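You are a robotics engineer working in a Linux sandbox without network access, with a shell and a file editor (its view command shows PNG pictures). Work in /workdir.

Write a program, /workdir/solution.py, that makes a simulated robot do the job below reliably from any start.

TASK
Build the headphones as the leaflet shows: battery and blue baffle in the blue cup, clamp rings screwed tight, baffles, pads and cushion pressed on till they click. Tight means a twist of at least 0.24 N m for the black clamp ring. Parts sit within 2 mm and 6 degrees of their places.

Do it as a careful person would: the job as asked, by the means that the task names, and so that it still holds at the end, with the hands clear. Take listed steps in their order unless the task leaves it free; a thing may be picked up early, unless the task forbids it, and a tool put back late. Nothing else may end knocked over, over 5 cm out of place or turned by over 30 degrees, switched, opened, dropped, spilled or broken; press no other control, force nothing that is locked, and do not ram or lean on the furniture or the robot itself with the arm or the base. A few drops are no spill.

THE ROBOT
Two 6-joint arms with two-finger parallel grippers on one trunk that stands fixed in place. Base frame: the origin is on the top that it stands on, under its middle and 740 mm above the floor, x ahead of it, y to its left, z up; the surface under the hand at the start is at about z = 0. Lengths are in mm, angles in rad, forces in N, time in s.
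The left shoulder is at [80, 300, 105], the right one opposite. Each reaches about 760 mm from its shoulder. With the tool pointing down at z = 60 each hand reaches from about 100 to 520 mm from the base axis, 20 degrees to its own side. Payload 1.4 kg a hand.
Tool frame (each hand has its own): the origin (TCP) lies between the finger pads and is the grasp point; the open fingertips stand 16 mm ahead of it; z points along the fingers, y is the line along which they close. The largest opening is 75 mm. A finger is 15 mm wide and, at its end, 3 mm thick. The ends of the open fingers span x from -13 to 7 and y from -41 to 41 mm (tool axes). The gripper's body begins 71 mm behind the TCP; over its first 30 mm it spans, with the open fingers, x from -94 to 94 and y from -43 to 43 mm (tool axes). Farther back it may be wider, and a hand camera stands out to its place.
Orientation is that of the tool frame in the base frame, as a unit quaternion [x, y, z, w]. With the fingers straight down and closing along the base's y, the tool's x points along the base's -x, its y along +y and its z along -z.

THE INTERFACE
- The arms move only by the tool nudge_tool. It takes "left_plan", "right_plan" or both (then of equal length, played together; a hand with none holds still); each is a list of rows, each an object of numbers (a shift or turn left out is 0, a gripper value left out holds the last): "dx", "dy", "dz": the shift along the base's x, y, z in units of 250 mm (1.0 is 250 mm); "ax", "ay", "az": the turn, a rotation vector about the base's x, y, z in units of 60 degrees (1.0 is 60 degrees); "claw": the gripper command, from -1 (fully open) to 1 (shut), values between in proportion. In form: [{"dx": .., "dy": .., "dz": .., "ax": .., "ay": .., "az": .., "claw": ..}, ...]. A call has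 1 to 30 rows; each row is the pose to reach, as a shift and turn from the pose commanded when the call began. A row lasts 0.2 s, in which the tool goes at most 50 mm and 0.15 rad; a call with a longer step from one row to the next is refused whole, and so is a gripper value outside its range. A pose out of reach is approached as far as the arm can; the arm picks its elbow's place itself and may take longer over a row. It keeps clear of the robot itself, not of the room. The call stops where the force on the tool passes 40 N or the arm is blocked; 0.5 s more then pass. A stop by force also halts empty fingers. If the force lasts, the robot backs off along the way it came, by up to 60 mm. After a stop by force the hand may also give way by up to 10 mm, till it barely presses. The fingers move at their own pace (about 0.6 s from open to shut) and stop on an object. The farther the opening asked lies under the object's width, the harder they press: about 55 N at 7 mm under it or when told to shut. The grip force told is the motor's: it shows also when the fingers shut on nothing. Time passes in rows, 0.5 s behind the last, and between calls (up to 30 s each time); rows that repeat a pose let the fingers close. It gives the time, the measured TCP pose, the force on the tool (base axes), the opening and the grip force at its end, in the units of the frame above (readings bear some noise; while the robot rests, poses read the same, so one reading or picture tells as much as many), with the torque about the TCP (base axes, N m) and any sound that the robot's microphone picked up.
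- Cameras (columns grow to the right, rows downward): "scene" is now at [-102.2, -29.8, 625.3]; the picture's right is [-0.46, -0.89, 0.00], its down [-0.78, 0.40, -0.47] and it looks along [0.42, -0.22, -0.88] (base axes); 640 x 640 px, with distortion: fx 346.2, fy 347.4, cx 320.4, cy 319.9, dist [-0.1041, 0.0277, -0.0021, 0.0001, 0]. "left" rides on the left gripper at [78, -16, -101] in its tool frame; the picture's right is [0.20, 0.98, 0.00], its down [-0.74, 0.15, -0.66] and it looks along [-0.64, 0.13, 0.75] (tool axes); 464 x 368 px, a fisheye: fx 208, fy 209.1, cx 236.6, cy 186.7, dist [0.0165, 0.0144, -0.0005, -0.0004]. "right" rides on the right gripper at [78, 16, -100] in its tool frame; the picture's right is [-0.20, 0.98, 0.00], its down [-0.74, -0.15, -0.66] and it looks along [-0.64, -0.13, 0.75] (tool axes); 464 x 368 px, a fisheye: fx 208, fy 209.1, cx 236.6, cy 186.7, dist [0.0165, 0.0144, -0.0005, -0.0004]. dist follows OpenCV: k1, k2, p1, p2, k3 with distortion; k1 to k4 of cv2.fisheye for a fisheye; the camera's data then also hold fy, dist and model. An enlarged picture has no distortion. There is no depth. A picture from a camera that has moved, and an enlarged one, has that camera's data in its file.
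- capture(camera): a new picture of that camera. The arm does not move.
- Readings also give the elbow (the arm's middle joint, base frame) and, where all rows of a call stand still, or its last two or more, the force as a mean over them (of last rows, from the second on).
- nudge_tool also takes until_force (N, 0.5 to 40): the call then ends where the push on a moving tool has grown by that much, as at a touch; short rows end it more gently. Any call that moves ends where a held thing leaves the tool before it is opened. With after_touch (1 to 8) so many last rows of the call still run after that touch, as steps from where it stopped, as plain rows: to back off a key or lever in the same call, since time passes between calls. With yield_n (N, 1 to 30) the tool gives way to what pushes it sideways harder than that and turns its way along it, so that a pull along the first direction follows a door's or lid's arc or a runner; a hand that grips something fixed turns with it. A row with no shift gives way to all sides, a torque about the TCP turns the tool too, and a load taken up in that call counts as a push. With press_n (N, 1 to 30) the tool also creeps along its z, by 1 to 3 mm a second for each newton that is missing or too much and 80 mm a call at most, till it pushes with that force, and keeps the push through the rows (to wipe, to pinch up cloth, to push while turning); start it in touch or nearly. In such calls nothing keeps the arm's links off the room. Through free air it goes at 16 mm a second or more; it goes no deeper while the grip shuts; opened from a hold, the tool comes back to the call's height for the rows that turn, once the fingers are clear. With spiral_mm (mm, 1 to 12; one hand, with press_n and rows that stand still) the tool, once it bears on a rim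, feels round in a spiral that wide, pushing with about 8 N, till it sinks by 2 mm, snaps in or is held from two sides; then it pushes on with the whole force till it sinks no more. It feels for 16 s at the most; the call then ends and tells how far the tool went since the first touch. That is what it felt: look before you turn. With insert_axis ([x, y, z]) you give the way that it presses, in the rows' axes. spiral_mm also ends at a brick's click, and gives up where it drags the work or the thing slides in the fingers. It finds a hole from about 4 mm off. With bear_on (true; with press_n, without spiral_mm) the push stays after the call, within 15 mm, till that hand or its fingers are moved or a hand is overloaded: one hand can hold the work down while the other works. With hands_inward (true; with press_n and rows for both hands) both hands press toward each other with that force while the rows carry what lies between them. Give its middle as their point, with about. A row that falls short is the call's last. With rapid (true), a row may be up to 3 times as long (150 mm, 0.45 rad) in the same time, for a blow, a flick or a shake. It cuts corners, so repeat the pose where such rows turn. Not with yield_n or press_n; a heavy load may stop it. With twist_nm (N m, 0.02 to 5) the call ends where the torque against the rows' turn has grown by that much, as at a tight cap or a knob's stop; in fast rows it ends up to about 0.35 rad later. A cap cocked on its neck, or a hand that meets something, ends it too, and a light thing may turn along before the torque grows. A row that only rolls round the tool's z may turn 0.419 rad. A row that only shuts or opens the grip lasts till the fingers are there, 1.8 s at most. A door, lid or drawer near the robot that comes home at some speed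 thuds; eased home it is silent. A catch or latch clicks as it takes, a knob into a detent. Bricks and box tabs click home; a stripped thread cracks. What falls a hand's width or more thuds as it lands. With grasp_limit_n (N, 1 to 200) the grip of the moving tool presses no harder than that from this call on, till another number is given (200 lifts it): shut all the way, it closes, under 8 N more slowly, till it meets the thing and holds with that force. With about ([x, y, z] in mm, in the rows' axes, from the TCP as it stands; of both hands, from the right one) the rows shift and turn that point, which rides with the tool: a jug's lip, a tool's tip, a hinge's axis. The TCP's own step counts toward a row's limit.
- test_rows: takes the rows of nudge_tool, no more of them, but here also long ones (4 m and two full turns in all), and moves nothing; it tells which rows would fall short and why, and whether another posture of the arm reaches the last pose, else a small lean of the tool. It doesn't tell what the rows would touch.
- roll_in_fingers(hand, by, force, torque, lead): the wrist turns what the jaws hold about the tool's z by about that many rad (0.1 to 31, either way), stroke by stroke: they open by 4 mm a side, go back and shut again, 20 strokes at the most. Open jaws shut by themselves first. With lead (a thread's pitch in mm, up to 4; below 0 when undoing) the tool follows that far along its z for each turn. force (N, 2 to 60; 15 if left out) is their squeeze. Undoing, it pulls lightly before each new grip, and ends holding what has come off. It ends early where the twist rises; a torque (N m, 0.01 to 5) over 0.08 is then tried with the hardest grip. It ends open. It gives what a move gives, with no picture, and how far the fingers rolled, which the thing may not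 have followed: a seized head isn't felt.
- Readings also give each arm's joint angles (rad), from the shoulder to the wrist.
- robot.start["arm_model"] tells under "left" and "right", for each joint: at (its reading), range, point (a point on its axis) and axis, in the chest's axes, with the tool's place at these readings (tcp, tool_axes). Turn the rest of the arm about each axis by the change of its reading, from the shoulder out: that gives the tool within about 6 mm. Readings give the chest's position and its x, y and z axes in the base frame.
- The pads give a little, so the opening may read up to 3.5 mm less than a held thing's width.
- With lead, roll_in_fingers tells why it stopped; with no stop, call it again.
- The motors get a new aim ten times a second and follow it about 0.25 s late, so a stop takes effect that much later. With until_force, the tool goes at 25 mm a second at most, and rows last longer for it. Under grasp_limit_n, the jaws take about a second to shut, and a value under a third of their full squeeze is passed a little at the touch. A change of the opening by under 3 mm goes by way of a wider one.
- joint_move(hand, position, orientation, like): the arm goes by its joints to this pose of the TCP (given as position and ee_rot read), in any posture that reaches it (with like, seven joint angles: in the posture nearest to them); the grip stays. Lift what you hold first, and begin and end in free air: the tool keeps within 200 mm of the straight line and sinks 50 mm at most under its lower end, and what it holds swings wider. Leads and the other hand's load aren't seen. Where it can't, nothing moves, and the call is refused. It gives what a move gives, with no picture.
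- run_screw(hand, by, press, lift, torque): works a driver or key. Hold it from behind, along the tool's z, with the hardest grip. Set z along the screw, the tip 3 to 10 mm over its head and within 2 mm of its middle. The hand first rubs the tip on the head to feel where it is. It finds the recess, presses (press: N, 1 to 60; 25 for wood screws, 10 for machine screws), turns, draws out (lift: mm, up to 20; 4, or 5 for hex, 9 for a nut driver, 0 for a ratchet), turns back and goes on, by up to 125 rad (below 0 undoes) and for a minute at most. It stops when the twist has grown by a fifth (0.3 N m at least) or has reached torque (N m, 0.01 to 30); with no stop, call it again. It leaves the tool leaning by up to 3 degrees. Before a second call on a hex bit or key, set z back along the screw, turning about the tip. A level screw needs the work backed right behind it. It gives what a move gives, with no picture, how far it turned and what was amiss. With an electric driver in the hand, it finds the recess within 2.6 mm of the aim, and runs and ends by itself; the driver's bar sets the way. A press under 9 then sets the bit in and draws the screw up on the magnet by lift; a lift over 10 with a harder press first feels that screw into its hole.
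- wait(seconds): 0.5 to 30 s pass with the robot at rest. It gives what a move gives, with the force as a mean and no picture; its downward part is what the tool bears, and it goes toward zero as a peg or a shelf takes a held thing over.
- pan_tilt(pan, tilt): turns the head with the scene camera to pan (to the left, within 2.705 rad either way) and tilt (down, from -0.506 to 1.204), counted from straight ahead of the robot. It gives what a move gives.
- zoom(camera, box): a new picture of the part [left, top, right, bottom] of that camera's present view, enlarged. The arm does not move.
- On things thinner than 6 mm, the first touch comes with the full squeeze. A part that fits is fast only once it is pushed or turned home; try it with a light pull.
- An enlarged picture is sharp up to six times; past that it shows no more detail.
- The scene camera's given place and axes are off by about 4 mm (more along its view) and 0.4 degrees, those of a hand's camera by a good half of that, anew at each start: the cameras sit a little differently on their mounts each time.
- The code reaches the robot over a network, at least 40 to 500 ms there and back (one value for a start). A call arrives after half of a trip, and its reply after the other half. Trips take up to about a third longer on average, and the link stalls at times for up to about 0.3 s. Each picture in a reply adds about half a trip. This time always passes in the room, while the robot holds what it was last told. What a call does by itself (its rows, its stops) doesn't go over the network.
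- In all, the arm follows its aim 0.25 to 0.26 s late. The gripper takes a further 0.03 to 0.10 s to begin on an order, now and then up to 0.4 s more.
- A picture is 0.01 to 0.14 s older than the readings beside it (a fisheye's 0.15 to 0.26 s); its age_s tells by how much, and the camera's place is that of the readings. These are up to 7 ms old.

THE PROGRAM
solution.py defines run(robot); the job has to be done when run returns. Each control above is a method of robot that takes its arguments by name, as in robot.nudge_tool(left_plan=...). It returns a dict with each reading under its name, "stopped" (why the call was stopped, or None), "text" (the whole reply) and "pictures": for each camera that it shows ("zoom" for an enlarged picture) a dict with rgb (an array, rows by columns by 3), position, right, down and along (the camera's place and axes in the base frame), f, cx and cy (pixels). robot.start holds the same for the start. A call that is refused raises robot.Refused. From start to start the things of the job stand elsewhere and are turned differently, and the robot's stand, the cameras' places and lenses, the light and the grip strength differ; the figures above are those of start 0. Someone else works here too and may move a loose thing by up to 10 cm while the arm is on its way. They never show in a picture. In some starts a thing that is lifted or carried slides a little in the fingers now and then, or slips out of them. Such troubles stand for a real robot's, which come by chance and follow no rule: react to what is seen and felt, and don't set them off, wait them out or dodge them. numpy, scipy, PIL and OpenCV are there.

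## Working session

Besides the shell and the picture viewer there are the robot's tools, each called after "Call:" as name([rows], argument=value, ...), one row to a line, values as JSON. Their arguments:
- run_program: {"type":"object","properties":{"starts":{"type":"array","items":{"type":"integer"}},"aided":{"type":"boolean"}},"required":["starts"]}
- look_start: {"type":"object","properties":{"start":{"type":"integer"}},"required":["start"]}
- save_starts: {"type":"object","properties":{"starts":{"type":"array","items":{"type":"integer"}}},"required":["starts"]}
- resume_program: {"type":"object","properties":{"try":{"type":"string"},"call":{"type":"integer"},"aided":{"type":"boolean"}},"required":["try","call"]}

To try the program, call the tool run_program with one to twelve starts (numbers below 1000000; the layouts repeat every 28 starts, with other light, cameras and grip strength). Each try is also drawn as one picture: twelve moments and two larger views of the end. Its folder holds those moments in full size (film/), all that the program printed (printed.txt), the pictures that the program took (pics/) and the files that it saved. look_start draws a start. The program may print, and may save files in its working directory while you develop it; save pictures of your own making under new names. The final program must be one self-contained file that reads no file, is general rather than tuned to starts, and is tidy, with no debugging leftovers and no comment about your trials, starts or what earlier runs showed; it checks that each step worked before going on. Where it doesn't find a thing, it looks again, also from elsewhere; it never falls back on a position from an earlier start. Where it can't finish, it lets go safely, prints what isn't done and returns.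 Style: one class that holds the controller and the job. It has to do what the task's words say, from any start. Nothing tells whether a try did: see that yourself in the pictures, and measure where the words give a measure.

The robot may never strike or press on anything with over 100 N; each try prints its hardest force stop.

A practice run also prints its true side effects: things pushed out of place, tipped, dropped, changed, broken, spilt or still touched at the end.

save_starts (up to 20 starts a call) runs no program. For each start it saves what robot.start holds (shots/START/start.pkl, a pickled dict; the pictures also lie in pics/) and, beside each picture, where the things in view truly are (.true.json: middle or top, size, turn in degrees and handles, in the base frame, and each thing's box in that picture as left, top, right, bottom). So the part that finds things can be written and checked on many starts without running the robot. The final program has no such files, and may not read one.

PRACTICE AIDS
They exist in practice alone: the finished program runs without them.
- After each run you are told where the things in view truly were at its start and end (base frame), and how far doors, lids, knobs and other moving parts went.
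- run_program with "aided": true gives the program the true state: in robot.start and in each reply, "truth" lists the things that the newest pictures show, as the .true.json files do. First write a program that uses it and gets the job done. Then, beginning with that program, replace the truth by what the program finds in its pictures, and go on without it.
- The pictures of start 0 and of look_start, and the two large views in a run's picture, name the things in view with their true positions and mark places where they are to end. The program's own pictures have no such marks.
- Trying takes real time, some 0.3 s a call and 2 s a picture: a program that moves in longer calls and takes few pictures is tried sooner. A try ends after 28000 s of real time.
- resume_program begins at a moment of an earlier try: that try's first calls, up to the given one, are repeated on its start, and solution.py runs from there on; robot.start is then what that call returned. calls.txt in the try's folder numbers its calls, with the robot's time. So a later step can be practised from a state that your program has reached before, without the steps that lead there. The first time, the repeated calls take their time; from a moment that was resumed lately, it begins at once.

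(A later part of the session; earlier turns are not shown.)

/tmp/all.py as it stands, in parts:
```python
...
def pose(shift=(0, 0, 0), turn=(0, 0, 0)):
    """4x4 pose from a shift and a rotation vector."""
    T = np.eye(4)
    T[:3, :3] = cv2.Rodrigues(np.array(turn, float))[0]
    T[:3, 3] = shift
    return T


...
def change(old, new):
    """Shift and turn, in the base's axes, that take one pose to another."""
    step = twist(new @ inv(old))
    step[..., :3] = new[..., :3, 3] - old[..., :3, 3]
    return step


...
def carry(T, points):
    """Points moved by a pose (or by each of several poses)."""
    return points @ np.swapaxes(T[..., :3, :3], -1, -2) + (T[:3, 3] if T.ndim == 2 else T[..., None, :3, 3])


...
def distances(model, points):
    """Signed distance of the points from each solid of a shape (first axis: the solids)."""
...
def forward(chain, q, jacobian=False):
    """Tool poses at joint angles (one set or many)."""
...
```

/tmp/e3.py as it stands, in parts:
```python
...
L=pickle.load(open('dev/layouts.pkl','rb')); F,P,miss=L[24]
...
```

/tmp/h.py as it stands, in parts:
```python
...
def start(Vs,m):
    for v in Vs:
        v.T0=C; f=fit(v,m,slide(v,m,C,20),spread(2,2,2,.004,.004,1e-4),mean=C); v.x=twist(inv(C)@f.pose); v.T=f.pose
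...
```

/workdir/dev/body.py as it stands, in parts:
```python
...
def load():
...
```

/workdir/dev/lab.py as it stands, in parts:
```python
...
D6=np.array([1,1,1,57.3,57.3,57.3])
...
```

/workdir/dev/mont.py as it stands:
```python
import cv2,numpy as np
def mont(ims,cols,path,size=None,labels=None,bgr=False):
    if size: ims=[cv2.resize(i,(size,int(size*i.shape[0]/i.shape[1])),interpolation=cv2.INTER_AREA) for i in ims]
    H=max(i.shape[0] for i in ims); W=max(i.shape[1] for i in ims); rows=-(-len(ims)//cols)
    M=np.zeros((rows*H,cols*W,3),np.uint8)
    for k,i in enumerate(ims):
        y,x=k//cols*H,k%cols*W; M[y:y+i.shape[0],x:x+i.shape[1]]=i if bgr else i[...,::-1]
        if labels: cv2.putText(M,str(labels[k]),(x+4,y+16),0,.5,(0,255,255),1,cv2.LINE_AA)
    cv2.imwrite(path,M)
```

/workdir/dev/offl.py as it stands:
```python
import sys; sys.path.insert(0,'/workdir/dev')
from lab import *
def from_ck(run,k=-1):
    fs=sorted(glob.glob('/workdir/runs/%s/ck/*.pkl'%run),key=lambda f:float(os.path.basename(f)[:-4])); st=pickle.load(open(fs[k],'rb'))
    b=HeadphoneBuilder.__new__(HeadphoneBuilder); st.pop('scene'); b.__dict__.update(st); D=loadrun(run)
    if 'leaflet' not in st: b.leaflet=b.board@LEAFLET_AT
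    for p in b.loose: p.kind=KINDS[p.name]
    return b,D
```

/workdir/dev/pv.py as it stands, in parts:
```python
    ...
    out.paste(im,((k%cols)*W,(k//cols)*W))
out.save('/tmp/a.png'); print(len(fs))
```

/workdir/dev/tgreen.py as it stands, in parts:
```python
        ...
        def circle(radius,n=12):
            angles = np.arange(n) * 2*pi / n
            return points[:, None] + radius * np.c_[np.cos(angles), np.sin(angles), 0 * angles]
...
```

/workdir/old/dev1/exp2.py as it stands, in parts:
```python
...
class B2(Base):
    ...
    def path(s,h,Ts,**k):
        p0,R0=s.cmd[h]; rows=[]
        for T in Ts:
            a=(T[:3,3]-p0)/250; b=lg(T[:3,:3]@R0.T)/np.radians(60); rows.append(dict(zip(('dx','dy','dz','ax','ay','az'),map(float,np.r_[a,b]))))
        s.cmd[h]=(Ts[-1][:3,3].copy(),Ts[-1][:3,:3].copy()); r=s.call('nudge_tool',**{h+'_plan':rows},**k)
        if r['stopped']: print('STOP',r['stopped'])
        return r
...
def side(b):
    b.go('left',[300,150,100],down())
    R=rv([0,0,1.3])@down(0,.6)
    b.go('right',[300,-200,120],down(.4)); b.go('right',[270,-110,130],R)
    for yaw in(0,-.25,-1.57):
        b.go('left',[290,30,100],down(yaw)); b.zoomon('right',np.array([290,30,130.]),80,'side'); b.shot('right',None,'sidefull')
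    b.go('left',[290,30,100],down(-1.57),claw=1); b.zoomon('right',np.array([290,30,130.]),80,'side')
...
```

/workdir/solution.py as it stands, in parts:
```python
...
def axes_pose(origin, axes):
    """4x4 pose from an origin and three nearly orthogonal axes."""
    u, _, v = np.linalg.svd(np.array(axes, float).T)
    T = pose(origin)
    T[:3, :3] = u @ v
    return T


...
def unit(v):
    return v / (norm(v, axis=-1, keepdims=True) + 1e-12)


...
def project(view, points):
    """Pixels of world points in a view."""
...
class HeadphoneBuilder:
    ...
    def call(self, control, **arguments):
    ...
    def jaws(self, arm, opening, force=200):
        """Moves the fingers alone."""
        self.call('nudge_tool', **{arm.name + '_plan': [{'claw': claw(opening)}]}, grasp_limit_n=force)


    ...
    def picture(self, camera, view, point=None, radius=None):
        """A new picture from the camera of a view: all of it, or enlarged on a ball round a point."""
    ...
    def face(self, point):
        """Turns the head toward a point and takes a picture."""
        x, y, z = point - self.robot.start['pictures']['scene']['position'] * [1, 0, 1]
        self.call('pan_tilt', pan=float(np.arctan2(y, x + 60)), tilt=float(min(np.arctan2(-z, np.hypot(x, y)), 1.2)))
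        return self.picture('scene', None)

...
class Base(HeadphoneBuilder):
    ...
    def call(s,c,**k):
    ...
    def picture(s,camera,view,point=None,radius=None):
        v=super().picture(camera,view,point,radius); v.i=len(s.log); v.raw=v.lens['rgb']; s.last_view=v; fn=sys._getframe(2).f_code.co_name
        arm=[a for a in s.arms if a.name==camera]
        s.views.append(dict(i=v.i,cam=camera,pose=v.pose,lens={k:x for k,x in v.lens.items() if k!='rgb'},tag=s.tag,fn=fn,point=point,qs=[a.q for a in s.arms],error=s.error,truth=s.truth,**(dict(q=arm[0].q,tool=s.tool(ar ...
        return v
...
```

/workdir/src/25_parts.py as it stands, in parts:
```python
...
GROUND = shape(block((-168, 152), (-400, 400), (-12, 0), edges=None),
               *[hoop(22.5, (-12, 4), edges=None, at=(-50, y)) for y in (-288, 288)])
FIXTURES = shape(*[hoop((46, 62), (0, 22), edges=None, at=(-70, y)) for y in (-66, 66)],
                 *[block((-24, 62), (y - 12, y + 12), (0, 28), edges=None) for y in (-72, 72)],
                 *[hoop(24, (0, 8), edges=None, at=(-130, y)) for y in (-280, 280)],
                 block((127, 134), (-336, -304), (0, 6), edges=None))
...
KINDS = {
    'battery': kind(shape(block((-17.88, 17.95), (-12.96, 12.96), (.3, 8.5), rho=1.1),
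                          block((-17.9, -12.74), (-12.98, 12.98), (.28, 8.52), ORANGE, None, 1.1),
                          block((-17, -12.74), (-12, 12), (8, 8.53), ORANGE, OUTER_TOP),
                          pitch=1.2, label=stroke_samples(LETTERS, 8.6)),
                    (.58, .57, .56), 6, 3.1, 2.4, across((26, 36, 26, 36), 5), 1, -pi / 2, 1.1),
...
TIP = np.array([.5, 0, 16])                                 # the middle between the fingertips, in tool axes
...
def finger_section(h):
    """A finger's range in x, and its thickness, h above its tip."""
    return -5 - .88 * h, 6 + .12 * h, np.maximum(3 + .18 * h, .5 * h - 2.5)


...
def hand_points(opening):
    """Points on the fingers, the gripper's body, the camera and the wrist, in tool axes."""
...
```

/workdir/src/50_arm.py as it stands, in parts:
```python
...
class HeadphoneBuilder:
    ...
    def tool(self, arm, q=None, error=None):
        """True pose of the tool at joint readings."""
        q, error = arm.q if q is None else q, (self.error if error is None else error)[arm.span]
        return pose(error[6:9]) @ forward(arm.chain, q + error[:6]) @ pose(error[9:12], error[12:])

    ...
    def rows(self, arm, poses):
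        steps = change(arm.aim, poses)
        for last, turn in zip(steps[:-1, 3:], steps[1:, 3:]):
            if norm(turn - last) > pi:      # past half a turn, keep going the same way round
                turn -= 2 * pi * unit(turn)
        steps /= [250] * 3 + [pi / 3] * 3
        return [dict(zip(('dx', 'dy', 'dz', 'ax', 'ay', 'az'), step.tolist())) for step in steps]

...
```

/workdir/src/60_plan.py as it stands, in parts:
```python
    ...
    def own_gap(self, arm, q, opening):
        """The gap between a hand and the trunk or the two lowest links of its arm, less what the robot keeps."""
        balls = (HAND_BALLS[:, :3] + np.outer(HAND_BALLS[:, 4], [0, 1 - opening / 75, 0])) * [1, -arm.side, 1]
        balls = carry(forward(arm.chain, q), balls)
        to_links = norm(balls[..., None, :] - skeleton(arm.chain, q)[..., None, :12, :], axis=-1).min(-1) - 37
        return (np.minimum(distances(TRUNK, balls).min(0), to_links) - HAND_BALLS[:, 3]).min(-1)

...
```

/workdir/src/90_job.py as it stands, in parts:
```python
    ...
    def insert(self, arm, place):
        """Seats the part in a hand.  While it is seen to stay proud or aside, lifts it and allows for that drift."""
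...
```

```bash
cd /workdir; for s in 189 217 245; do echo == $s; sed -n '/STEP assemble module/,$p' runs/047_start$s/log.txt | cut -c1-200; done; cat dev/cu.py
```

```text
== 189
[101 189] STEP assemble module red cpu 70
[106 212]  see module right 0.84 [-6.6 12.7  0.7  0.4  0.1 -1.7] tilt 0 dz 0.9
[110 225]  see module right 0.80 [ 0.2  1.   1.4  0.  -0.   0.3] tilt 0 dz 1.4
[110 225]  option right cost 10.9 pick 8.5 pitch 0.60 at [ 125. -358.    5.] stop [ 237. -331.   12.]
[112 227]  see module right 0.74 [ 0.3  0.1  1.   0.  -0.  -0.1] tilt 0 dz 1.0
[118 234]  held 0.83 [-0.6 -5.1  4.   0.9  0.3  0.4] 27.2
[120 236]   ! nudge_tool stopped in row 7 (right hand): the held thing left the tool; the commanded pose is now the measured one {}
[120 236] SETBACK the right arm stopped short: stopped in row 7 (right hand): the held thing left the tool; the commanded pose is now the measured one ['set_down', 'bring', 'travel', 'follow', 'follow
[125 241]   ! test right hand would fall short: row 10 (row 10: the arm would meet the robot's body; short by 4.0 mm and 0.0 rad; no clear posture reaches the last pose from here;
[125 241] SETBACK no way for the arm to get there ['approach', 'approach']
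[130 251]  see module right 0.90 [-31.1  -8.   -1.3   3.    2.6  13.5] tilt 0 dz -0.4
[133 266]  see module right 0.92 [-2.5  1.2  0.3  0.   0.  -0. ] tilt 0 dz 0.3
[137 281]  see module right 0.80 [ 0.6  1.1  0.7 -0.  -0.  -0.2] tilt 0 dz 0.7
[137 281]  option right cost 11.4 pick 8.3 pitch 0.60 at [ 128. -354.    5.] stop [ 237. -331.   12.]
[139 283]  see module right 0.63 [-0.2 -0.   0.4  0.   0.   0.1] tilt 0 dz 0.4
[145 290]  held 0.79 [-0.3 -0.2  0.1  0.1  0.2 -0.2] 23.0
[148 295]  SLID [ 0.1 -0.   0.   0.2  1.1  0.2]
[159 309]  see module right 0.85 [  2.9  -0.3 -14.2  -1.   -0.2  -0.1] tilt 0 dz -1.5
[159 309]  option right cost 1.0 pick 0.1 pitch 0.00 at [ 240. -330.   17.] stop None
[161 311]  see module right 0.81 [-0.5  1.  -1.7 -0.   0.   0.1] tilt 0 dz -1.7
[166 317]  held 0.76 [ 0.6 -0.1 -0.9  0.2 -0.3  0.1] 22.9
[169 320]  fix W red True 0.89 366 [-4.1  4.2  1. ] 0.7 F [ 0.9 -0.4  0.4]
[170 320]  fix c red True 0.93 227 [-0.4  0.6 -0.2] 0.1 F [ 1.  -0.5  0.4]
[170 320]  off 0.88 [-3.4  4.7 16.5  0.3 -0.1 -0.7]
[172 323]  fix c red True 0.92 220 [-0.8  2.3  0.3] 0.1 F [ 1.1 -0.8  0.4]
[172 323]  off 0.92 [-1.4  0.8  8.2  0.1 -0.  -0.2]
[174 330]  fix c red True 0.85 196 [-0.1  1.2  0.4] 0.2 F [ 1.1 -1.3  0.6]
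[174 330]  off 0.91 [-0.  -0.1  0.   0.2  0.1 -0.4]
[179 336]  fix c red True 0.94 291 [-1.2  0.9  0.2] 0.2 F [ 1.4 -1.5  0.7]
[179 336] EXAMINE module True 0.89 [ 0.2 -0.2  0.  -0.   0.  -0.2] [([294.0, -204.0, 20.0], 0)]
[181 338] STEP withdraw cpu 131
[183 344] END cpu 131 [('felt', 'red')]
== 217
[98 211] STEP assemble module red cpu 72
[103 223]  see module right 0.73 [-7.2 12.9  0.8  1.   0.7 -1.2] tilt 0 dz 1.1
[107 242]  see module right 0.61 [ 0.   0.6  1.   0.  -0.   0.4] tilt 0 dz 1.0
[107 242]  option right cost 10.7 pick 8.4 pitch 0.60 at [ 127. -369.    5.] stop [ 240. -341.   12.]
[109 245]  see module right 0.61 [ 0.   0.3  1.3  0.   0.  -0.1] tilt 0 dz 1.3
[113 253] SETBACK the module is not in the fingers ['grasp']
[119 262]  see module right 0.71 [-5.5 -6.1  0.8 -0.  -0.   0.6] tilt 0 dz 0.8
[123 280]  see module right 0.61 [ 0.3 -0.1  0.9 -0.  -0.  -0.1] tilt 0 dz 0.9
[123 280]  option right cost 10.7 pick 8.4 pitch 0.60 at [ 129. -366.    5.] stop [ 240. -341.   12.]
[125 283]  see module right 0.62 [-0.   0.4  1.2 -0.   0.   0.1] tilt 0 dz 1.2
[131 292]  held 0.27 [0. 0. 0. 0. 0. 0.] 26.0
[133 295]   ! nudge_tool stopped in row 7 (right hand): the held thing left the tool; the commanded pose is now the measured one {}
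[133 295] SETBACK the right arm stopped short: stopped in row 7 (right hand): the held thing left the tool; the commanded pose is now the measured one ['set_down', 'bring', 'travel', 'follow', 'follow
[140 303]  see module right 0.74 [-33.6 -14.6  -2.2   2.2 -12.9  19.1] tilt 16 dz -6.4
[143 310]  see module right 0.71 [-6.9  3.7 -3.5 -1.8 15.7 -4.9] tilt 0 dz 1.5
[147 327]  see module right 0.62 [ 0.3 -0.3  0.8  0.1  0.   0.2] tilt 0 dz 0.8
[147 327]  option right cost 10.6 pick 8.3 pitch 0.60 at [ 130. -365.    5.] stop [ 240. -341.   12.]
[149 330]  see module right 0.59 [-0.2  0.1  0.8  0.   0.  -0.1] tilt 0 dz 0.8
[155 338]  held 0.76 [ 1.  -1.6  0.3  0.4  0.7  0.8] 22.7
[169 358]  see module right 0.91 [ 2.4 -2.7 -0.3  0.2 -0.1  0.2] tilt 0 dz -1.4
[169 358]  option right cost 1.1 pick 0.2 pitch 0.00 at [ 243. -344.   17.] stop None
[171 361]  see module right 0.93 [-0.7 -0.6 -1.4 -0.  -0.  -0.3] tilt 0 dz -1.4
[176 367]  held 0.84 [ 1.   0.1 -0.5  0.1 -1.  -0.1] 22.5
[179 373]  fix W red True 0.64 263 [-3.8  3.7  0.8] 0.9 F [0.6 0.2 0.3]
[180 373]  fix c red True 0.81 192 [-0.9  0.6 -0.2] 0.1 F [0.7 0.2 0.3]
[180 373]  off 0.89 [-4.8  4.7 16.2  0.3 -0.  -0.7]
[182 377]  fix c red True 0.83 194 [-0.5  2.3  0. ] 0.1 F [ 0.7 -0.1  0.4]
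[182 377]  off 0.84 [-1.4  1.2  8.  -0.3  0.2 -0.2]
[184 384]  fix c red True 0.81 185 [-0.4  0.8  0.2] 0.2 F [ 0.9 -0.5  0.5]
[184 384]  off 0.77 [ 0.  -0.4  0.4  0.  -0.1 -0.3]
[189 391]  fix c red True 0.88 276 [-1.1  1.1  0.2] 0.2 F [ 1.1 -0.7  0.6]
[189 391] EXAMINE module True 0.83 [ 0.1 -0.4  0.   0.   0.  -0.4] [([294.0, -204.0, 20.0], 0)]
[191 395] STEP withdraw cpu 134
[193 401] END cpu 134 [('felt', 'red')]
== 245
[114 239] STEP assemble module red cpu 73
[119 255]  see module right 0.90 [-11.1  16.5   0.1   1.6  -0.8   4.1] tilt 0 dz 0.7
[123 274]  see module right 0.80 [ 0.4  0.7  1.2  0.  -0.   0.2] tilt 0 dz 1.2
[123 274]  option right cost 10.8 pick 8.5 pitch 0.60 at [ 125. -364.    5.] stop [ 236. -336.   12.]
[125 276]  see module right 0.73 [-0.2 -0.   1.3 -0.  -0.  -0. ] tilt 0 dz 1.3
[128 280] SETBACK the module is not in the fingers ['grasp']
[136 292]  see module right 0.79 [-6.1 -7.2  1.1 -0.   0.   0.6] tilt 0 dz 1.1
[140 306]  see module right 0.78 [ 0.3 -0.1  1.1  0.  -0.  -0.1] tilt 0 dz 1.1
[140 306]  option right cost 10.8 pick 8.5 pitch 0.60 at [ 126. -362.    5.] stop [ 236. -336.   12.]
[142 308]  see module right 0.75 [ 0.   0.2  1.3 -0.  -0.  -0.1] tilt 0 dz 1.3
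[148 316]  held 0.36 [-0.9 -1.1  3.5 -1.6  0.9  1.6] 26.8
[150 318]   ! nudge_tool stopped in row 7 (right hand): the held thing left the tool; the commanded pose is now the measured one {}
[150 318] SETBACK the right arm stopped short: stopped in row 7 (right hand): the held thing left the tool; the commanded pose is now the measured one ['set_down', 'bring', 'travel', 'follow', 'follow
[158 329]  see module right 0.82 [ -5.   -3.4  -0.    1.1   1.9 -10.6] tilt 0 dz 0.4
[162 345]  see module right 0.76 [ 0.   0.6  0.9  0.  -0.  -0.1] tilt 0 dz 0.9
[162 345]  option right cost 10.4 pick 8.0 pitch 0.60 at [ 127. -361.    5.] stop [ 236. -336.   12.]
[164 347]  see module right 0.76 [-0.3  0.4  1.3 -0.  -0.   0.1] tilt 0 dz 1.3
[169 353]  held 0.72 [ 0.4 -0.4  0.5 -0.2  0.3  0.6] 23.2
[183 372]  see module right 0.94 [ 3.6 -3.2 -0.7 -0.3 -0.5  0.1] tilt 0 dz -1.5
[183 372]  option right cost 1.1 pick 0.2 pitch 0.00 at [ 238. -338.   17.] stop None
[185 374]  see module right 0.91 [-0.9 -0.6 -1.9 -0.   0.  -0.2] tilt 0 dz -1.9
[190 380]  held 0.77 [ 0.7  0.2 -1.1 -0.1 -1.4 -0.2] 22.8
[193 385]  fix W red True 0.88 356 [-7.7  2.7  1. ] 1.2 F [1.6 0.4 1.2]
[194 385]  fix c red True 0.94 213 [-0.9  0.4 -0.1] 0.0 F [1.7 0.4 1.2]
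[194 385]  off 0.93 [-9.   3.9 15.9  0.2  0.  -1.1]
[196 388]  fix c red True 0.91 209 [-1.9  2.4  0.4] 0.1 F [1.8 0.1 1.3]
[196 388]  off 0.91 [-5.8  3.7 14.2  0.5  0.7 -0.4]
[198 396]  fix c red True 0.93 214 [-0.6  0.5  1.1] 0.2 F [ 2.1 -0.2  1.4]
[198 396]  off 0.95 [-5.5  3.5 13.7  1.4  1.  -0.3]
[201 405]  fix c red True 0.89 202 [ 0.1  1.8 -0.4] 0.2 F [ 1.9 -1.1  1.6]
[201 405]  off 0.90 [ 0.7 -0.4 -0.1  0.3  0.5 -0.3]
[206 411]  fix c red True 0.94 293 [-2.1  0.4  0.3] 0.2 F [ 2.7 -1.   1.8]
[206 411] EXAMINE module True 0.95 [-0.  -0.   0.  -0.   0.  -0.5] [([298.0, -203.0, 20.0], 0)]
[209 415] STEP withdraw cpu 131
[211 421] END cpu 131 [('felt', 'red')]
from lab import *
D=loadrun(sys.argv[1]); a,b=int(sys.argv[2]),int(sys.argv[3]); name=sys.argv[4] if len(sys.argv)>4 else 'cushion'; K=KINDS[name]
for i,e in enumerate(D.log,1):
    if a<=i<=b:
        t=[(x['centre'],x['yaw'],x['tilt']) for x in e['r'].get('truth') or [] if kind_of(x)==name]; m=[m for m in D.views if m['i']==i]; s=''
        if m and m[0].get('held') is not None and m[0]['opening']<45: T=m[0]['tool']@m[0]['held']; s='held %s %.0f'%(carry(T,K.middle).round(),np.degrees(tilt(T)))
        if m and 'found' in m[0]: T=m[0]['found']; s+=' found %s %.0f'%(carry(T,K.middle).round(),np.degrees(tilt(T)))
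        r=e['r']; side='left' if 'left_plan' in e['k'] else 'right'
        print(i,e['c'],m[0]['fn'] if m else len(e['k'].get(side+'_plan',[])),t if m else '',s,(r[side+'_position'],r[side+'_force'],r[side+'_grip_width']) if e['c']=='nudge_tool' else '',r.get('heard') or '')
```

```bash
cd /workdir; cat > /tmp/t4.py <<'E'
import sys; sys.path.insert(0,'/workdir/dev')
from offl import *
run=sys.argv[1]; a,z=int(sys.argv[2]),int(sys.argv[3])
b,D=from_ck(run,1); arm=b.arms[1]
last=None
for i,e in enumerate(D.log,1):
    if a<=i<=z:
        r=e['r']; m=[m for m in D.views if m['i']==i]
        if m:
            print(i,e['c'],m[0]['fn'],[(t['name'][:9],t['centre']) for t in m[0]['truth'] if any(k in t['name'] for k in('module','board','frame','red baf','grille'))])
        elif e['c']=='nudge_tool':
            q=e['q'][1]; T=b.tool(arm,q); A=e['aim'][1]; rows=e['k'].get('right_plan',[])
            aim=D.log[i]['aim'][1] if i<len(D.log) else A
            H=hand_points(r['right_grip_width']); P=carry(T,H); g=np.minimum(P[:,2],distances(GROUND,carry(inv(b.board),P))[0]); up=H[:,2]<5; k=np.where(up,g,99).argmin()
            print(i,len(rows),rows[-1].get('claw','') if rows else '','tip',carry(T,TIP).round(1),'lag',(change(forward(arm.chain,q),aim)*D6).round(1),'F',r['right_force'],r['right_grip_width'],'clear %.1f'%g[k],H[k].round(),'own %.0f %.0f'%(b.own_gap(arm,q,r['right_grip_width']),b.own_gap(arm,q+b.error[15:21],r['right_grip_width'])))
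E
PYTHONPATH=$PYTHONPATH:dev python3 /tmp/t4.py 047_start245 122 172 | cut -c1-230
```

```text
122 5  tip [ 130.1 -355.3   48.3] lag [ 1.1  0.8  0.4  0.8 -0.   0. ] F [-2.6, 1.6, 1.1] 56.3 clear 41.7 [-21.  35.  -2.] own 12 11
123 zoom see [('radio mod', [136.0, -364.0, 5.0]), ('steel gri', [308.0, 153.0, 19.0]), ('steel gri', [308.0, -423.0, 19.0]), ('red baffl', [318.0, -323.0, 18.0]), ('headphone', [358.0, -135.0, 28.0])]
124 4  tip [ 128.2 -352.9   19.5] lag [ 0.   1.9 -2.6  0.5  0.2  0.3] F [-0.7, -0.7, 1.6] 56.3 clear 14.2 [-28.  39. -10.] own 11 8
125 zoom see [('radio mod', [136.0, -364.0, 5.0]), ('steel gri', [308.0, 153.0, 19.0]), ('steel gri', [308.0, -423.0, 19.0]), ('red baffl', [318.0, -323.0, 18.0]), ('headphone', [358.0, -135.0, 28.0])]
126 4  tip [ 128.5 -351.9   10.5] lag [-0.3  1.2 -2.3  0.2  0.1 -0.3] F [-0.9, -0.1, 1.7] 56.3 clear 6.7 [-37.  44. -20.] own 9 7
127 2  tip [ 129.3 -353.2   10.5] lag [ 3.8 -2.8 -0.7 -0.8 -1.2 -0.2] F [-0.5, 0.5, -1.1] 56.3 clear 6.3 [-28.  39. -10.] own 10 8
128 1 1.0 tip [ 124.6 -358.6   10.8] lag [ 8.2  2.3 -0.8  0.9 -2.5  0.2] F [-3.4, -3.5, -0.2] 29.5 clear 7.8 [-37.  30. -20.] own 10 7
129 0  tip [ 124.7 -358.5   10.8] lag [ 8.1  2.2 -0.8  0.9 -2.5  0.2] F [-3.2, -4.1, 0.6] 29.5 clear 7.7 [-37.  30. -20.] own 10 7
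130 1 0.0 tip [ 127.7 -357.4   11.1] lag [ 5.3  1.2 -1.3  0.3 -1.7  0.1] F [-0.2, -3.3, -1.3] 37.5 clear 7.3 [-37.  34. -20.] own 11 8
131 5  tip [ 131.7 -356.6   48. ] lag [  2.1   0.  -38.6   0.2  -0.7   0.3] F [-0.6, -0.6, -1.6] 37.4 clear 42.6 [-28.  29. -10.] own 13 12
133 1 0.09333333333333338 tip [ 131.4 -357.    47.9] lag [ 0.3  0.4  0.1  0.   0.  -0. ] F [-0.1, 0.4, -0.7] 34.4 clear 42.8 [-28.  28. -10.] own 13 11
135 3  tip [ 129.2 -353.2   48.4] lag [-1.7  2.7 -0.4  0.8  0.6  0.1] F [-0.2, 0.4, 1.8] 34.4 clear 43.5 [-28.  28. -10.] own 12 10
136 zoom see [('radio mod', [137.0, -362.0, 5.0]), ('steel gri', [308.0, 153.0, 19.0]), ('steel gri', [308.0, -423.0, 19.0]), ('red baffl', [318.0, -323.0, 18.0]), ('headphone', [358.0, -135.0, 28.0])]
137 1 -0.4933333333333334 tip [ 128.8 -352.7   48.5] lag [-1.3  2.2 -0.4  0.7  0.5  0.1] F [0.1, -1.0, 1.2] 56.4 clear 42.1 [-28.  39. -10.] own 11 10
139 3  tip [ 130.5 -351.6   48.3] lag [ 3.3 -1.2  0.4 -0.7 -0.9 -0.2] F [-1.0, -1.0, -1.6] 56.4 clear 41.7 [-21.  35.  -2.] own 12 10
140 zoom see [('radio mod', [137.0, -362.0, 5.0]), ('steel gri', [308.0, 153.0, 19.0]), ('steel gri', [308.0, -423.0, 19.0]), ('red baffl', [318.0, -323.0, 18.0]), ('headphone', [358.0, -135.0, 28.0])]
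141 4  tip [ 130.1 -350.9   18.5] lag [-1.   1.  -1.7  0.3  0.2 -0.3] F [0.6, -2.2, 0.5] 56.4 clear 12.4 [-28.  39. -10.] own 12 9
142 zoom see [('radio mod', [137.0, -362.0, 5.0]), ('steel gri', [308.0, 153.0, 19.0]), ('steel gri', [308.0, -423.0, 19.0]), ('red baffl', [318.0, -323.0, 18.0]), ('headphone', [358.0, -135.0, 28.0])]
143 4  tip [ 128.6 -350.6   10.2] lag [-0.2  0.2 -2.1  0.3  0.3  0. ] F [-0.1, 0.8, 2.7] 56.3 clear 6.7 [-37.  44. -20.] own 9 6
144 2  tip [ 131.3 -351.    10.4] lag [ 2.7 -1.6 -2.  -0.3 -0.5  0. ] F [-1.5, -0.4, 0.3] 56.5 clear 4.7 [-28.  39. -10.] own 11 8
145 2  tip [ 130.  -351.6   10.3] lag [-1.  -0.4 -0.9 -0.3 -0.5  0.3] F [1.7, -1.5, -0.2] 56.5 clear 5.6 [-28.  39. -10.] own 10 8
146 1 1.0 tip [ 123.5 -356.2   12.1] lag [ 5.2  4.1 -2.5  1.1 -2.1  1.1] F [-1.8, -6.2, 1.0] 27.6 clear 8.9 [-90.  39. -60.] own 10 7
147 5  tip [ 123.7 -357.4   17.1] lag [ 0.9 -1.2 18.8 -0.  -0.   0.2] F [0.0, 0.7, -15.8] 26.8 clear 14.3 [-37.  29. -20.] own 10 7
148 zoom lift [('radio mod', [138.0, -361.0, 5.0]), ('steel gri', [308.0, 153.0, 20.0]), ('steel gri', [310.0, -423.0, 24.0]), ('red baffl', [319.0, -323.0, 22.0]), ('headphone', [359.0, -134.0, 30.0])]
150 29  tip [ 124.1 -361.3   35.2] lag [ 0.  0.  0.  0. -0. -0.] F [0.3, -0.6, 1.8] 0.0 clear 35.4 [-37.  16. -20.] own 7 5
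151 0  tip [ 123.9 -361.3   35.2] lag [ 0.1  0.   0.  -0.  -0.  -0. ] F [-0.5, -0.4, 1.1] 0.0 clear 35.4 [-37.  16. -20.] own 7 5
152 1 0.7866666666666666 tip [ 123.9 -361.2   35.2] lag [ 0.1 -0.1  0.   0.1 -0.1  0.1] F [1.4, -0.9, 0.7] 7.9 clear 34.6 [-37.  19. -20.] own 7 5
153 5  tip [ 122.  -359.8   72.4] lag [  2.3  -1.7 -37.2  -0.4  -0.9   0.2] F [-0.3, -0.4, -1.6] 7.9 clear 70.4 [-37.  19. -20.] own 10 8
155 1 0.09333333333333338 tip [ 122.  -359.8   72.3] lag [ 0.   0.   0.1 -0.   0.  -0.1] F [-0.3, -0.5, 0.5] 34.0 clear 68.2 [-28.  28. -10.] own 10 8
157 4  tip [ 127.4 -355.2   49.2] lag [ 0.1 -0.  -2.3  0.4  0.1 -0.2] F [-0.2, 0.9, 0.7] 34.0 clear 46.2 [-28.  28. -10.] own 6 5
158 zoom see [('radio mod', [138.0, -361.0, 5.0]), ('steel gri', [311.0, 152.0, 19.0]), ('steel gri', [325.0, -423.0, 19.0]), ('red baffl', [327.0, -324.0, 18.0]), ('headphone', [367.0, -135.0, 28.0])]
159 1 -0.4933333333333334 tip [ 127.1 -354.9   49. ] lag [ 0.4 -0.2 -2.   0.2 -0.1 -0.2] F [-0.4, 0.6, 1.8] 56.2 clear 44.5 [-28.  39. -10.] own 6 5
161 5  tip [ 132.8 -351.9   48.1] lag [ 0.8  0.   0.6  0.4  0.2 -0.5] F [-0.6, 0.4, 0.2] 56.2 clear 40.7 [-21.  35.  -2.] own 14 12
162 zoom see [('radio mod', [138.0, -361.0, 5.0]), ('steel gri', [311.0, 152.0, 19.0]), ('steel gri', [325.0, -423.0, 19.0]), ('red baffl', [327.0, -324.0, 18.0]), ('headphone', [367.0, -135.0, 28.0])]
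163 4  tip [ 130.9 -350.    18.4] lag [-0.5  1.4 -1.8  0.3  0.3 -0.5] F [0.0, -0.4, 1.3] 56.2 clear 12.1 [-28.  39. -10.] own 13 10
164 zoom see [('radio mod', [138.0, -361.0, 5.0]), ('steel gri', [311.0, 152.0, 19.0]), ('steel gri', [325.0, -423.0, 19.0]), ('red baffl', [327.0, -324.0, 18.0]), ('headphone', [367.0, -135.0, 28.0])]
165 4  tip [ 130.5 -348.8   10.5] lag [-0.4  1.2 -2.3  0.1  0.2 -0.1] F [0.1, -0.5, 3.5] 56.2 clear 5.2 [-28.  39. -10.] own 11 8
166 2  tip [ 131.8 -350.7   10.4] lag [ 3.  -2.7 -0.6 -0.9 -0.7 -0.1] F [1.3, -0.7, -1.6] 56.2 clear 4.5 [-28.  39. -10.] own 12 9
167 1 1.0 tip [ 132.4 -351.4   10.4] lag [ 2.5 -2.  -0.6 -0.8 -0.6 -0. ] F [0.6, -0.4, 1.0] 23.2 clear 7.2 [-37.  27. -20.] own 12 9
168 5  tip [ 133.5 -352.6   31.4] lag [ 0.4 -1.   2.6 -0.4 -0.2 -0.2] F [-0.4, 0.0, -2.3] 23.2 clear 27.6 [-28.  22. -10.] own 15 14
169 zoom lift [('radio mod', [145.0, -353.0, 26.0]), ('steel gri', [311.0, 152.0, 19.0]), ('steel gri', [325.0, -423.0, 19.0]), ('red baffl', [327.0, -324.0, 18.0]), ('headphone', [367.0, -135.0, 28.0])]
171 12  tip [ 235.5 -335.9   37.3] lag [ 2.1 -0.2 -0.7  0.3  0.1 -0.8] F [-2.1, 1.0, 1.3] 23.2 clear 26.3 [-16. -17.   4.] own 87 85
172 zoom set_down [('radio mod', [245.0, -336.0, 34.0]), ('steel gri', [311.0, 152.0, 19.0]), ('steel gri', [325.0, -423.0, 19.0]), ('red baffl', [327.0, -324.0, 18.0]), ('headphone', [367.0, -135.0, 28.0])]
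```

```bash
cd /workdir; cat > /tmp/t5.py <<'E'
import sys; sys.path.insert(0,'/workdir/dev')
from offl import *
for run,i in ('047_start245',145),('047_start217',129),('047_start189',115):
    b,D=from_ck(run,1); arm=b.arms[1]
    e=D.log[i-1]; T=b.tool(arm,e['q'][1])
    m=[m for m in D.views if m['i']<i and 'found' in m][-1]
    tr=[t for t in m['truth'] if 'module' in t['name']][0]
    off=np.array(tr['centre'])-carry(m['found'],KINDS['module'].middle)
    print(run,e['r']['right_grip_width'],'true-seen',off.round(1),'board',b.board[:2,3].round(1))
    for nm,TT,B in ('planned',T,b.board),('true',pose(off)@T,pose((358,-135,12))):
        print('  ',nm,[(op,round(float(distances(FIXTURES,carry(inv(B),carry(TT,hand_points(op)))).min()),1)) for op in (56,45,34,27,24)])
E
PYTHONPATH=$PYTHONPATH:dev python3 /tmp/t5.py; cat src/20_shape.py | sed -n '1,200p' | grep -n "def \|\"\"\"" 
```

```text
047_start245 56.5 true-seen [10.9  0.  -0.9] board [ 357.6 -136.4]
   planned [(56, 9.1), (45, 9.1), (34, 8.6), (27, 5.2), (24, 3.7)]
   true [(56, 8.2), (45, 7.7), (34, 6.5), (27, 6.5), (24, 6.5)]
047_start217 26.4 true-seen [ 7.9  4.6 -0.8] board [ 359.3 -140.5]
   planned [(56, 9.5), (45, 5.7), (34, 1.1), (27, 1.2), (24, 1.3)]
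   true [(56, 8.7), (45, 7.9), (34, 6.5), (27, 3.2), (24, 1.8)]
047_start189 55.7 true-seen [11.1 -5.8 -0.6] board [ 357.2 -131. ]
   planned [(56, 8.9), (45, 8.9), (34, 6.0), (27, 2.6), (24, 1.4)]
   true [(56, 8.4), (45, 7.1), (34, 6.7), (27, 6.7), (24, 6.7)]
6:def block(x, y, z, tint=(0, 0, 0), edges=ALL, rho=0.):
7:    """A solid box with its edges rounded by rho.  edges names the faces whose edges show (None: no edge does)."""
11:def hoop(r, z, tint=(0, 0, 0), edges=ALL, rho=0., span=pi, at=(0, 0)):
12:    """A solid ring (a disc if r is one number), or an arc of +-span of one, round the upright axis through at."""
17:def edge_samples(solid, edges, pitch):
18:    """Rows of (point, tangent, the two face normals, rounding) along those edges of a solid."""
42:def bounds(solid):
43:    """x, y, radius and top of an upright cylinder round a solid."""
49:def stroke_samples(strokes, z):
50:    """Outline rows, to and fro, along dark strokes printed at height z, each from x, y to x, y in 0.05 mm."""
56:def shape(*solids, pitch=3, label=()):
64:def skin(model):
65:    """Points all over the edges of a shape."""
70:def shifted(model, shift, with_edges=True):
71:    """The solids of a shape made of hoops, set elsewhere."""
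77:def distances(model, points):
78:    """Signed distance of the points from each solid of a shape (first axis: the solids)."""
```

```bash
cd /workdir; cat > /tmp/t5.py <<'E'
import sys; sys.path.insert(0,'/workdir/dev')
from offl import *
a=np.arange(200)*pi/100
for run,i in ('047_start245',128),('047_start245',146),('047_start217',113),('047_start217',129),('047_start189',116):
    b,D=from_ck(run,1); arm=b.arms[1]
    e=D.log[i-1]; T=b.tool(arm,e['q'][1])
    m=[m for m in D.views if m['i']<i and 'found' in m][-1]
    tr=[t for t in m['truth'] if 'module' in t['name']][0]
    off=np.array(tr['centre'])-carry(m['found'],KINDS['module'].middle)
    T=pose(off)@T; op=e['r']['right_grip_width']
    rim=np.c_[228+24*np.cos(a),-415+24*np.sin(a),20+0*a]; L=carry(inv(T),rim)
    near=L[:,0]>L[:,0].mean()
    out=[]
    for s in 1,-1:
        k=np.where(near,abs(L[:,1]-s*op/2),99).argmin(); h=16-L[k,2]; out.append((L[k].round(1),'h %.0f back %.1f'%(h,finger_section(h)[0])))
    print(run,i,op,'centre',carry(inv(T),np.array([228,-415,20.])).round(1),out)
E
PYTHONPATH=$PYTHONPATH:dev python3 /tmp/t5.py; python3 - <<'E'
import json
for n in range(28):
    d=json.load(open(f'/workdir/shots/{n}/pics/000_scene.true.json')); d=d if isinstance(d,list) else d.get('things',d)
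    F=[t for t in d if 'frame' in t['name']]
    if F:
        F=F[0]['centre']
        for t in d:
            if 'driver' in t['name'] and abs(t['centre'][0]-F[0]+130)<4 and abs(abs(t['centre'][1]-F[1])-280)<4: print(n,t['centre'],t['foot_top_z'],t['size'])
            if 'board' in t['name'] and n<8: print(n,t)
E
ls runs/047_start245/v1[2-7]*; ls runs/047_start245/pics | sed -n '100,160p' | grep png | tr '\n' ' '
```

```text
047_start245 128 29.5 centre [-81.3  14.6 -53.3] [(array([-61.6,  14.7, -39.7]), 'h 56 back -54.0'), (array([-81.1,  -9.4, -52.1]), 'h 68 back -65.0')]
047_start245 146 27.6 centre [-84.   13.5 -54.6] [(array([-64.3,  13.6, -40.8]), 'h 57 back -55.0'), (array([-83.8, -10.5, -53.4]), 'h 69 back -66.1')]
047_start217 113 28.6 centre [-82.2  13.7 -52.8] [(array([-62.5,  14.4, -39.1]), 'h 55 back -53.5'), (array([-82.1, -10.3, -51.7]), 'h 68 back -64.6')]
047_start217 129 26.4 centre [-84.8  12.4 -54.3] [(array([-65.2,  13.5, -40.5]), 'h 57 back -54.7'), (array([-84.6, -11.5, -52.8]), 'h 69 back -65.6')]
047_start189 116 27.8 centre [-84.   14.1 -55.1] [(array([-64.4,  14.3, -41.3]), 'h 57 back -55.4'), (array([-83.8,  -9.8, -53.9]), 'h 70 back -66.5')]
5 {'name': 'grey work board', 'centre': [300.0, 215.0, 16.0], 'size': [800.0, 320.0, 32.0], 'yaw': -90.0, 'tilt': 0, 'foot_top_z': [0.0, 32.0], 'box': [179, 210, 479, 391]}
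runs/047_start245/v123_see.jpg
runs/047_start245/v125_see.jpg
runs/047_start245/v136_see.jpg
runs/047_start245/v140_see.jpg
runs/047_start245/v142_see.jpg
runs/047_start245/v148_held.jpg
runs/047_start245/v158_see.jpg
runs/047_start245/v162_see.jpg
runs/047_start245/v164_see.jpg
runs/047_start245/v169_held.jpg
150_zoom.png 152_zoom.png 164_zoom.png 169_zoom.png 171_zoom.png 177_zoom.png 188_zoom.png 193_zoom.png 195_zoom.png 200_zoom.png 203_zoom.png 215_zoom.png 217_zoom.png 222_zoom.png 226_right.png 227_zoom.png 229_zoom.png 231_zoom.png 234_zoom.png 240_zoom.png 
```

```bash
cd /workdir; cat src/*.py > /tmp/base.py; cat /tmp/base.py > solution.py; cat >> solution.py <<'E'


def run(robot):
    import pickle
    b = HeadphoneBuilder(robot); arm = b.arms[1]; out = []
    cam = np.array(robot.start['pictures']['scene']['position'])
    P = np.array([300., -30, 300]); d = unit(P - cam)
    z = unit(np.array([0, 1., 0]) - d * d[1])
    up = np.cross(d, z)
    for name, axes in ('y+', [np.cross(d, z), d, z]), ('y-', [np.cross(-d, z), -d, z]), ('x-', [d, np.cross(z, d), z]):
        T = axes_pose(P, axes)
        try:
            b.call('joint_move', hand='right', position=T[:3, 3].tolist(), orientation=Rotation.from_matrix(T[:3, :3]).as_quat().tolist())
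        except Setback as e:
            print(name, e); continue
        for op in 75, 27:
            b.jaws(arm, op)
            T = b.tool(arm); c = carry(T, np.array([-20., 0, -40]))
            v = b.picture('scene', b.face(c), c, 115)
            out.append(dict(name=name, op=op, lens=v.lens, pose=v.pose, tool=T))
    pickle.dump(out, open('side.pkl', 'wb'))
E
```

```text
(no output)
```

Call:
run_program(starts=[5], aided=true)

```text
start 5: the program ran to its end; ended at 12 s after 19 calls; force stops 0; side effects: none; picture: runs/048_start5/film.png
truly, at the start (base frame, mm): radio module middle [257.0, -15.0, 17.0], turned 45.0 degrees; felt disc middle [29.0, 566.0, 4.0], turned 98.0 degrees; gold driver middle [129.0, 210.0, 13.0], turned 119.0 degrees; steel grille middle [258.0, 503.0, 19.0], turned -90.0 degrees; felt disc middle [276.0, -182.0, 16.0], turned -21.0 degrees; gold driver middle [369.0, -124.0, 20.0], turned -27.0 degrees; steel grille middle [258.0, -73.0, 19.0], turned -90.0 degrees; blue baffle middle [268.0, 403.0, 18.0], turned -90.0 degrees; black clamp ring middle [208.0, 608.0, 20.0], turned -124.0 degrees; brown ear pad middle [384.0, 405.0, 27.0], turned -90.0 degrees; red baffle middle [-11.0, 142.0, 6.0], turned 109.0 degrees; black clamp ring middle [498.0, -159.0, 8.0], turned -29.0 degrees; brown ear pad middle [384.0, 25.0, 27.0], turned -90.0 degrees; headband cushion middle [492.0, -94.0, 17.0], turned 149.0 degrees; grey work board middle [300.0, 215.0, 16.0], turned -90.0 degrees; headphone frame middle [308.0, 215.0, 28.0], turned -90.0 degrees
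truly, at the end (base frame, mm): pouch battery middle [178.0, 365.0, 17.0], turned -86.0 degrees; radio module middle [257.0, -15.0, 17.0], turned 45.0 degrees; felt disc middle [29.0, 566.0, 4.0], turned 98.0 degrees; gold driver middle [129.0, 210.0, 13.0], turned 119.0 degrees; steel grille middle [258.0, 503.0, 19.0], turned -90.0 degrees; felt disc middle [276.0, -182.0, 16.0], turned -21.0 degrees; gold driver middle [369.0, -124.0, 20.0], turned -27.0 degrees; steel grille middle [258.0, -73.0, 19.0], turned -90.0 degrees; blue baffle middle [268.0, 403.0, 18.0], turned -90.0 degrees; black clamp ring middle [208.0, 608.0, 20.0], turned -124.0 degrees; brown ear pad middle [384.0, 405.0, 27.0], turned -90.0 degrees; red baffle middle [-11.0, 142.0, 6.0], turned 109.0 degrees; black clamp ring middle [498.0, -159.0, 8.0], turned -29.0 degrees; brown ear pad middle [384.0, 25.0, 27.0], turned -90.0 degrees; headband cushion middle [492.0, -94.0, 17.0], turned 149.0 degrees; grey work board middle [300.0, 215.0, 16.0], turned -90.0 degrees
y+ joint_move was refused: it found no way there; nothing moved
```

```bash
cd /workdir; cp /tmp/base.py solution.py; cat > /tmp/t6.py <<'E'
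import sys; sys.path.insert(0,'/workdir/dev')
from core import *
out=pickle.load(open('/workdir/runs/048_start5/side.pkl','rb')); ims=[]
for o in out:
    v=Record(lens=o['lens'],pose=o['pose']); im=cv2.resize(o['lens']['rgb'],None,fx=1.4,fy=1.4,interpolation=cv2.INTER_CUBIC)
    im=(255*(im/255.)**.6).astype(np.uint8)
    for p in project(v,carry(o['tool'],hand_points(o['op']))): cv2.circle(im,tuple(np.round((p+.5)*1.4-.5).astype(int)),2,(255,0,0),-1)
    cv2.putText(im,'%s %d'%(o['name'],o['op']),(10,25),0,.8,(255,0,0)); ims.append(im)
cv2.imwrite('/tmp/a.png',np.vstack([np.hstack(ims[:2]),np.hstack(ims[2:])])[...,::-1])
E
PYTHONPATH=$PYTHONPATH:dev python3 /tmp/t6.py
```

```text
(no output)
```

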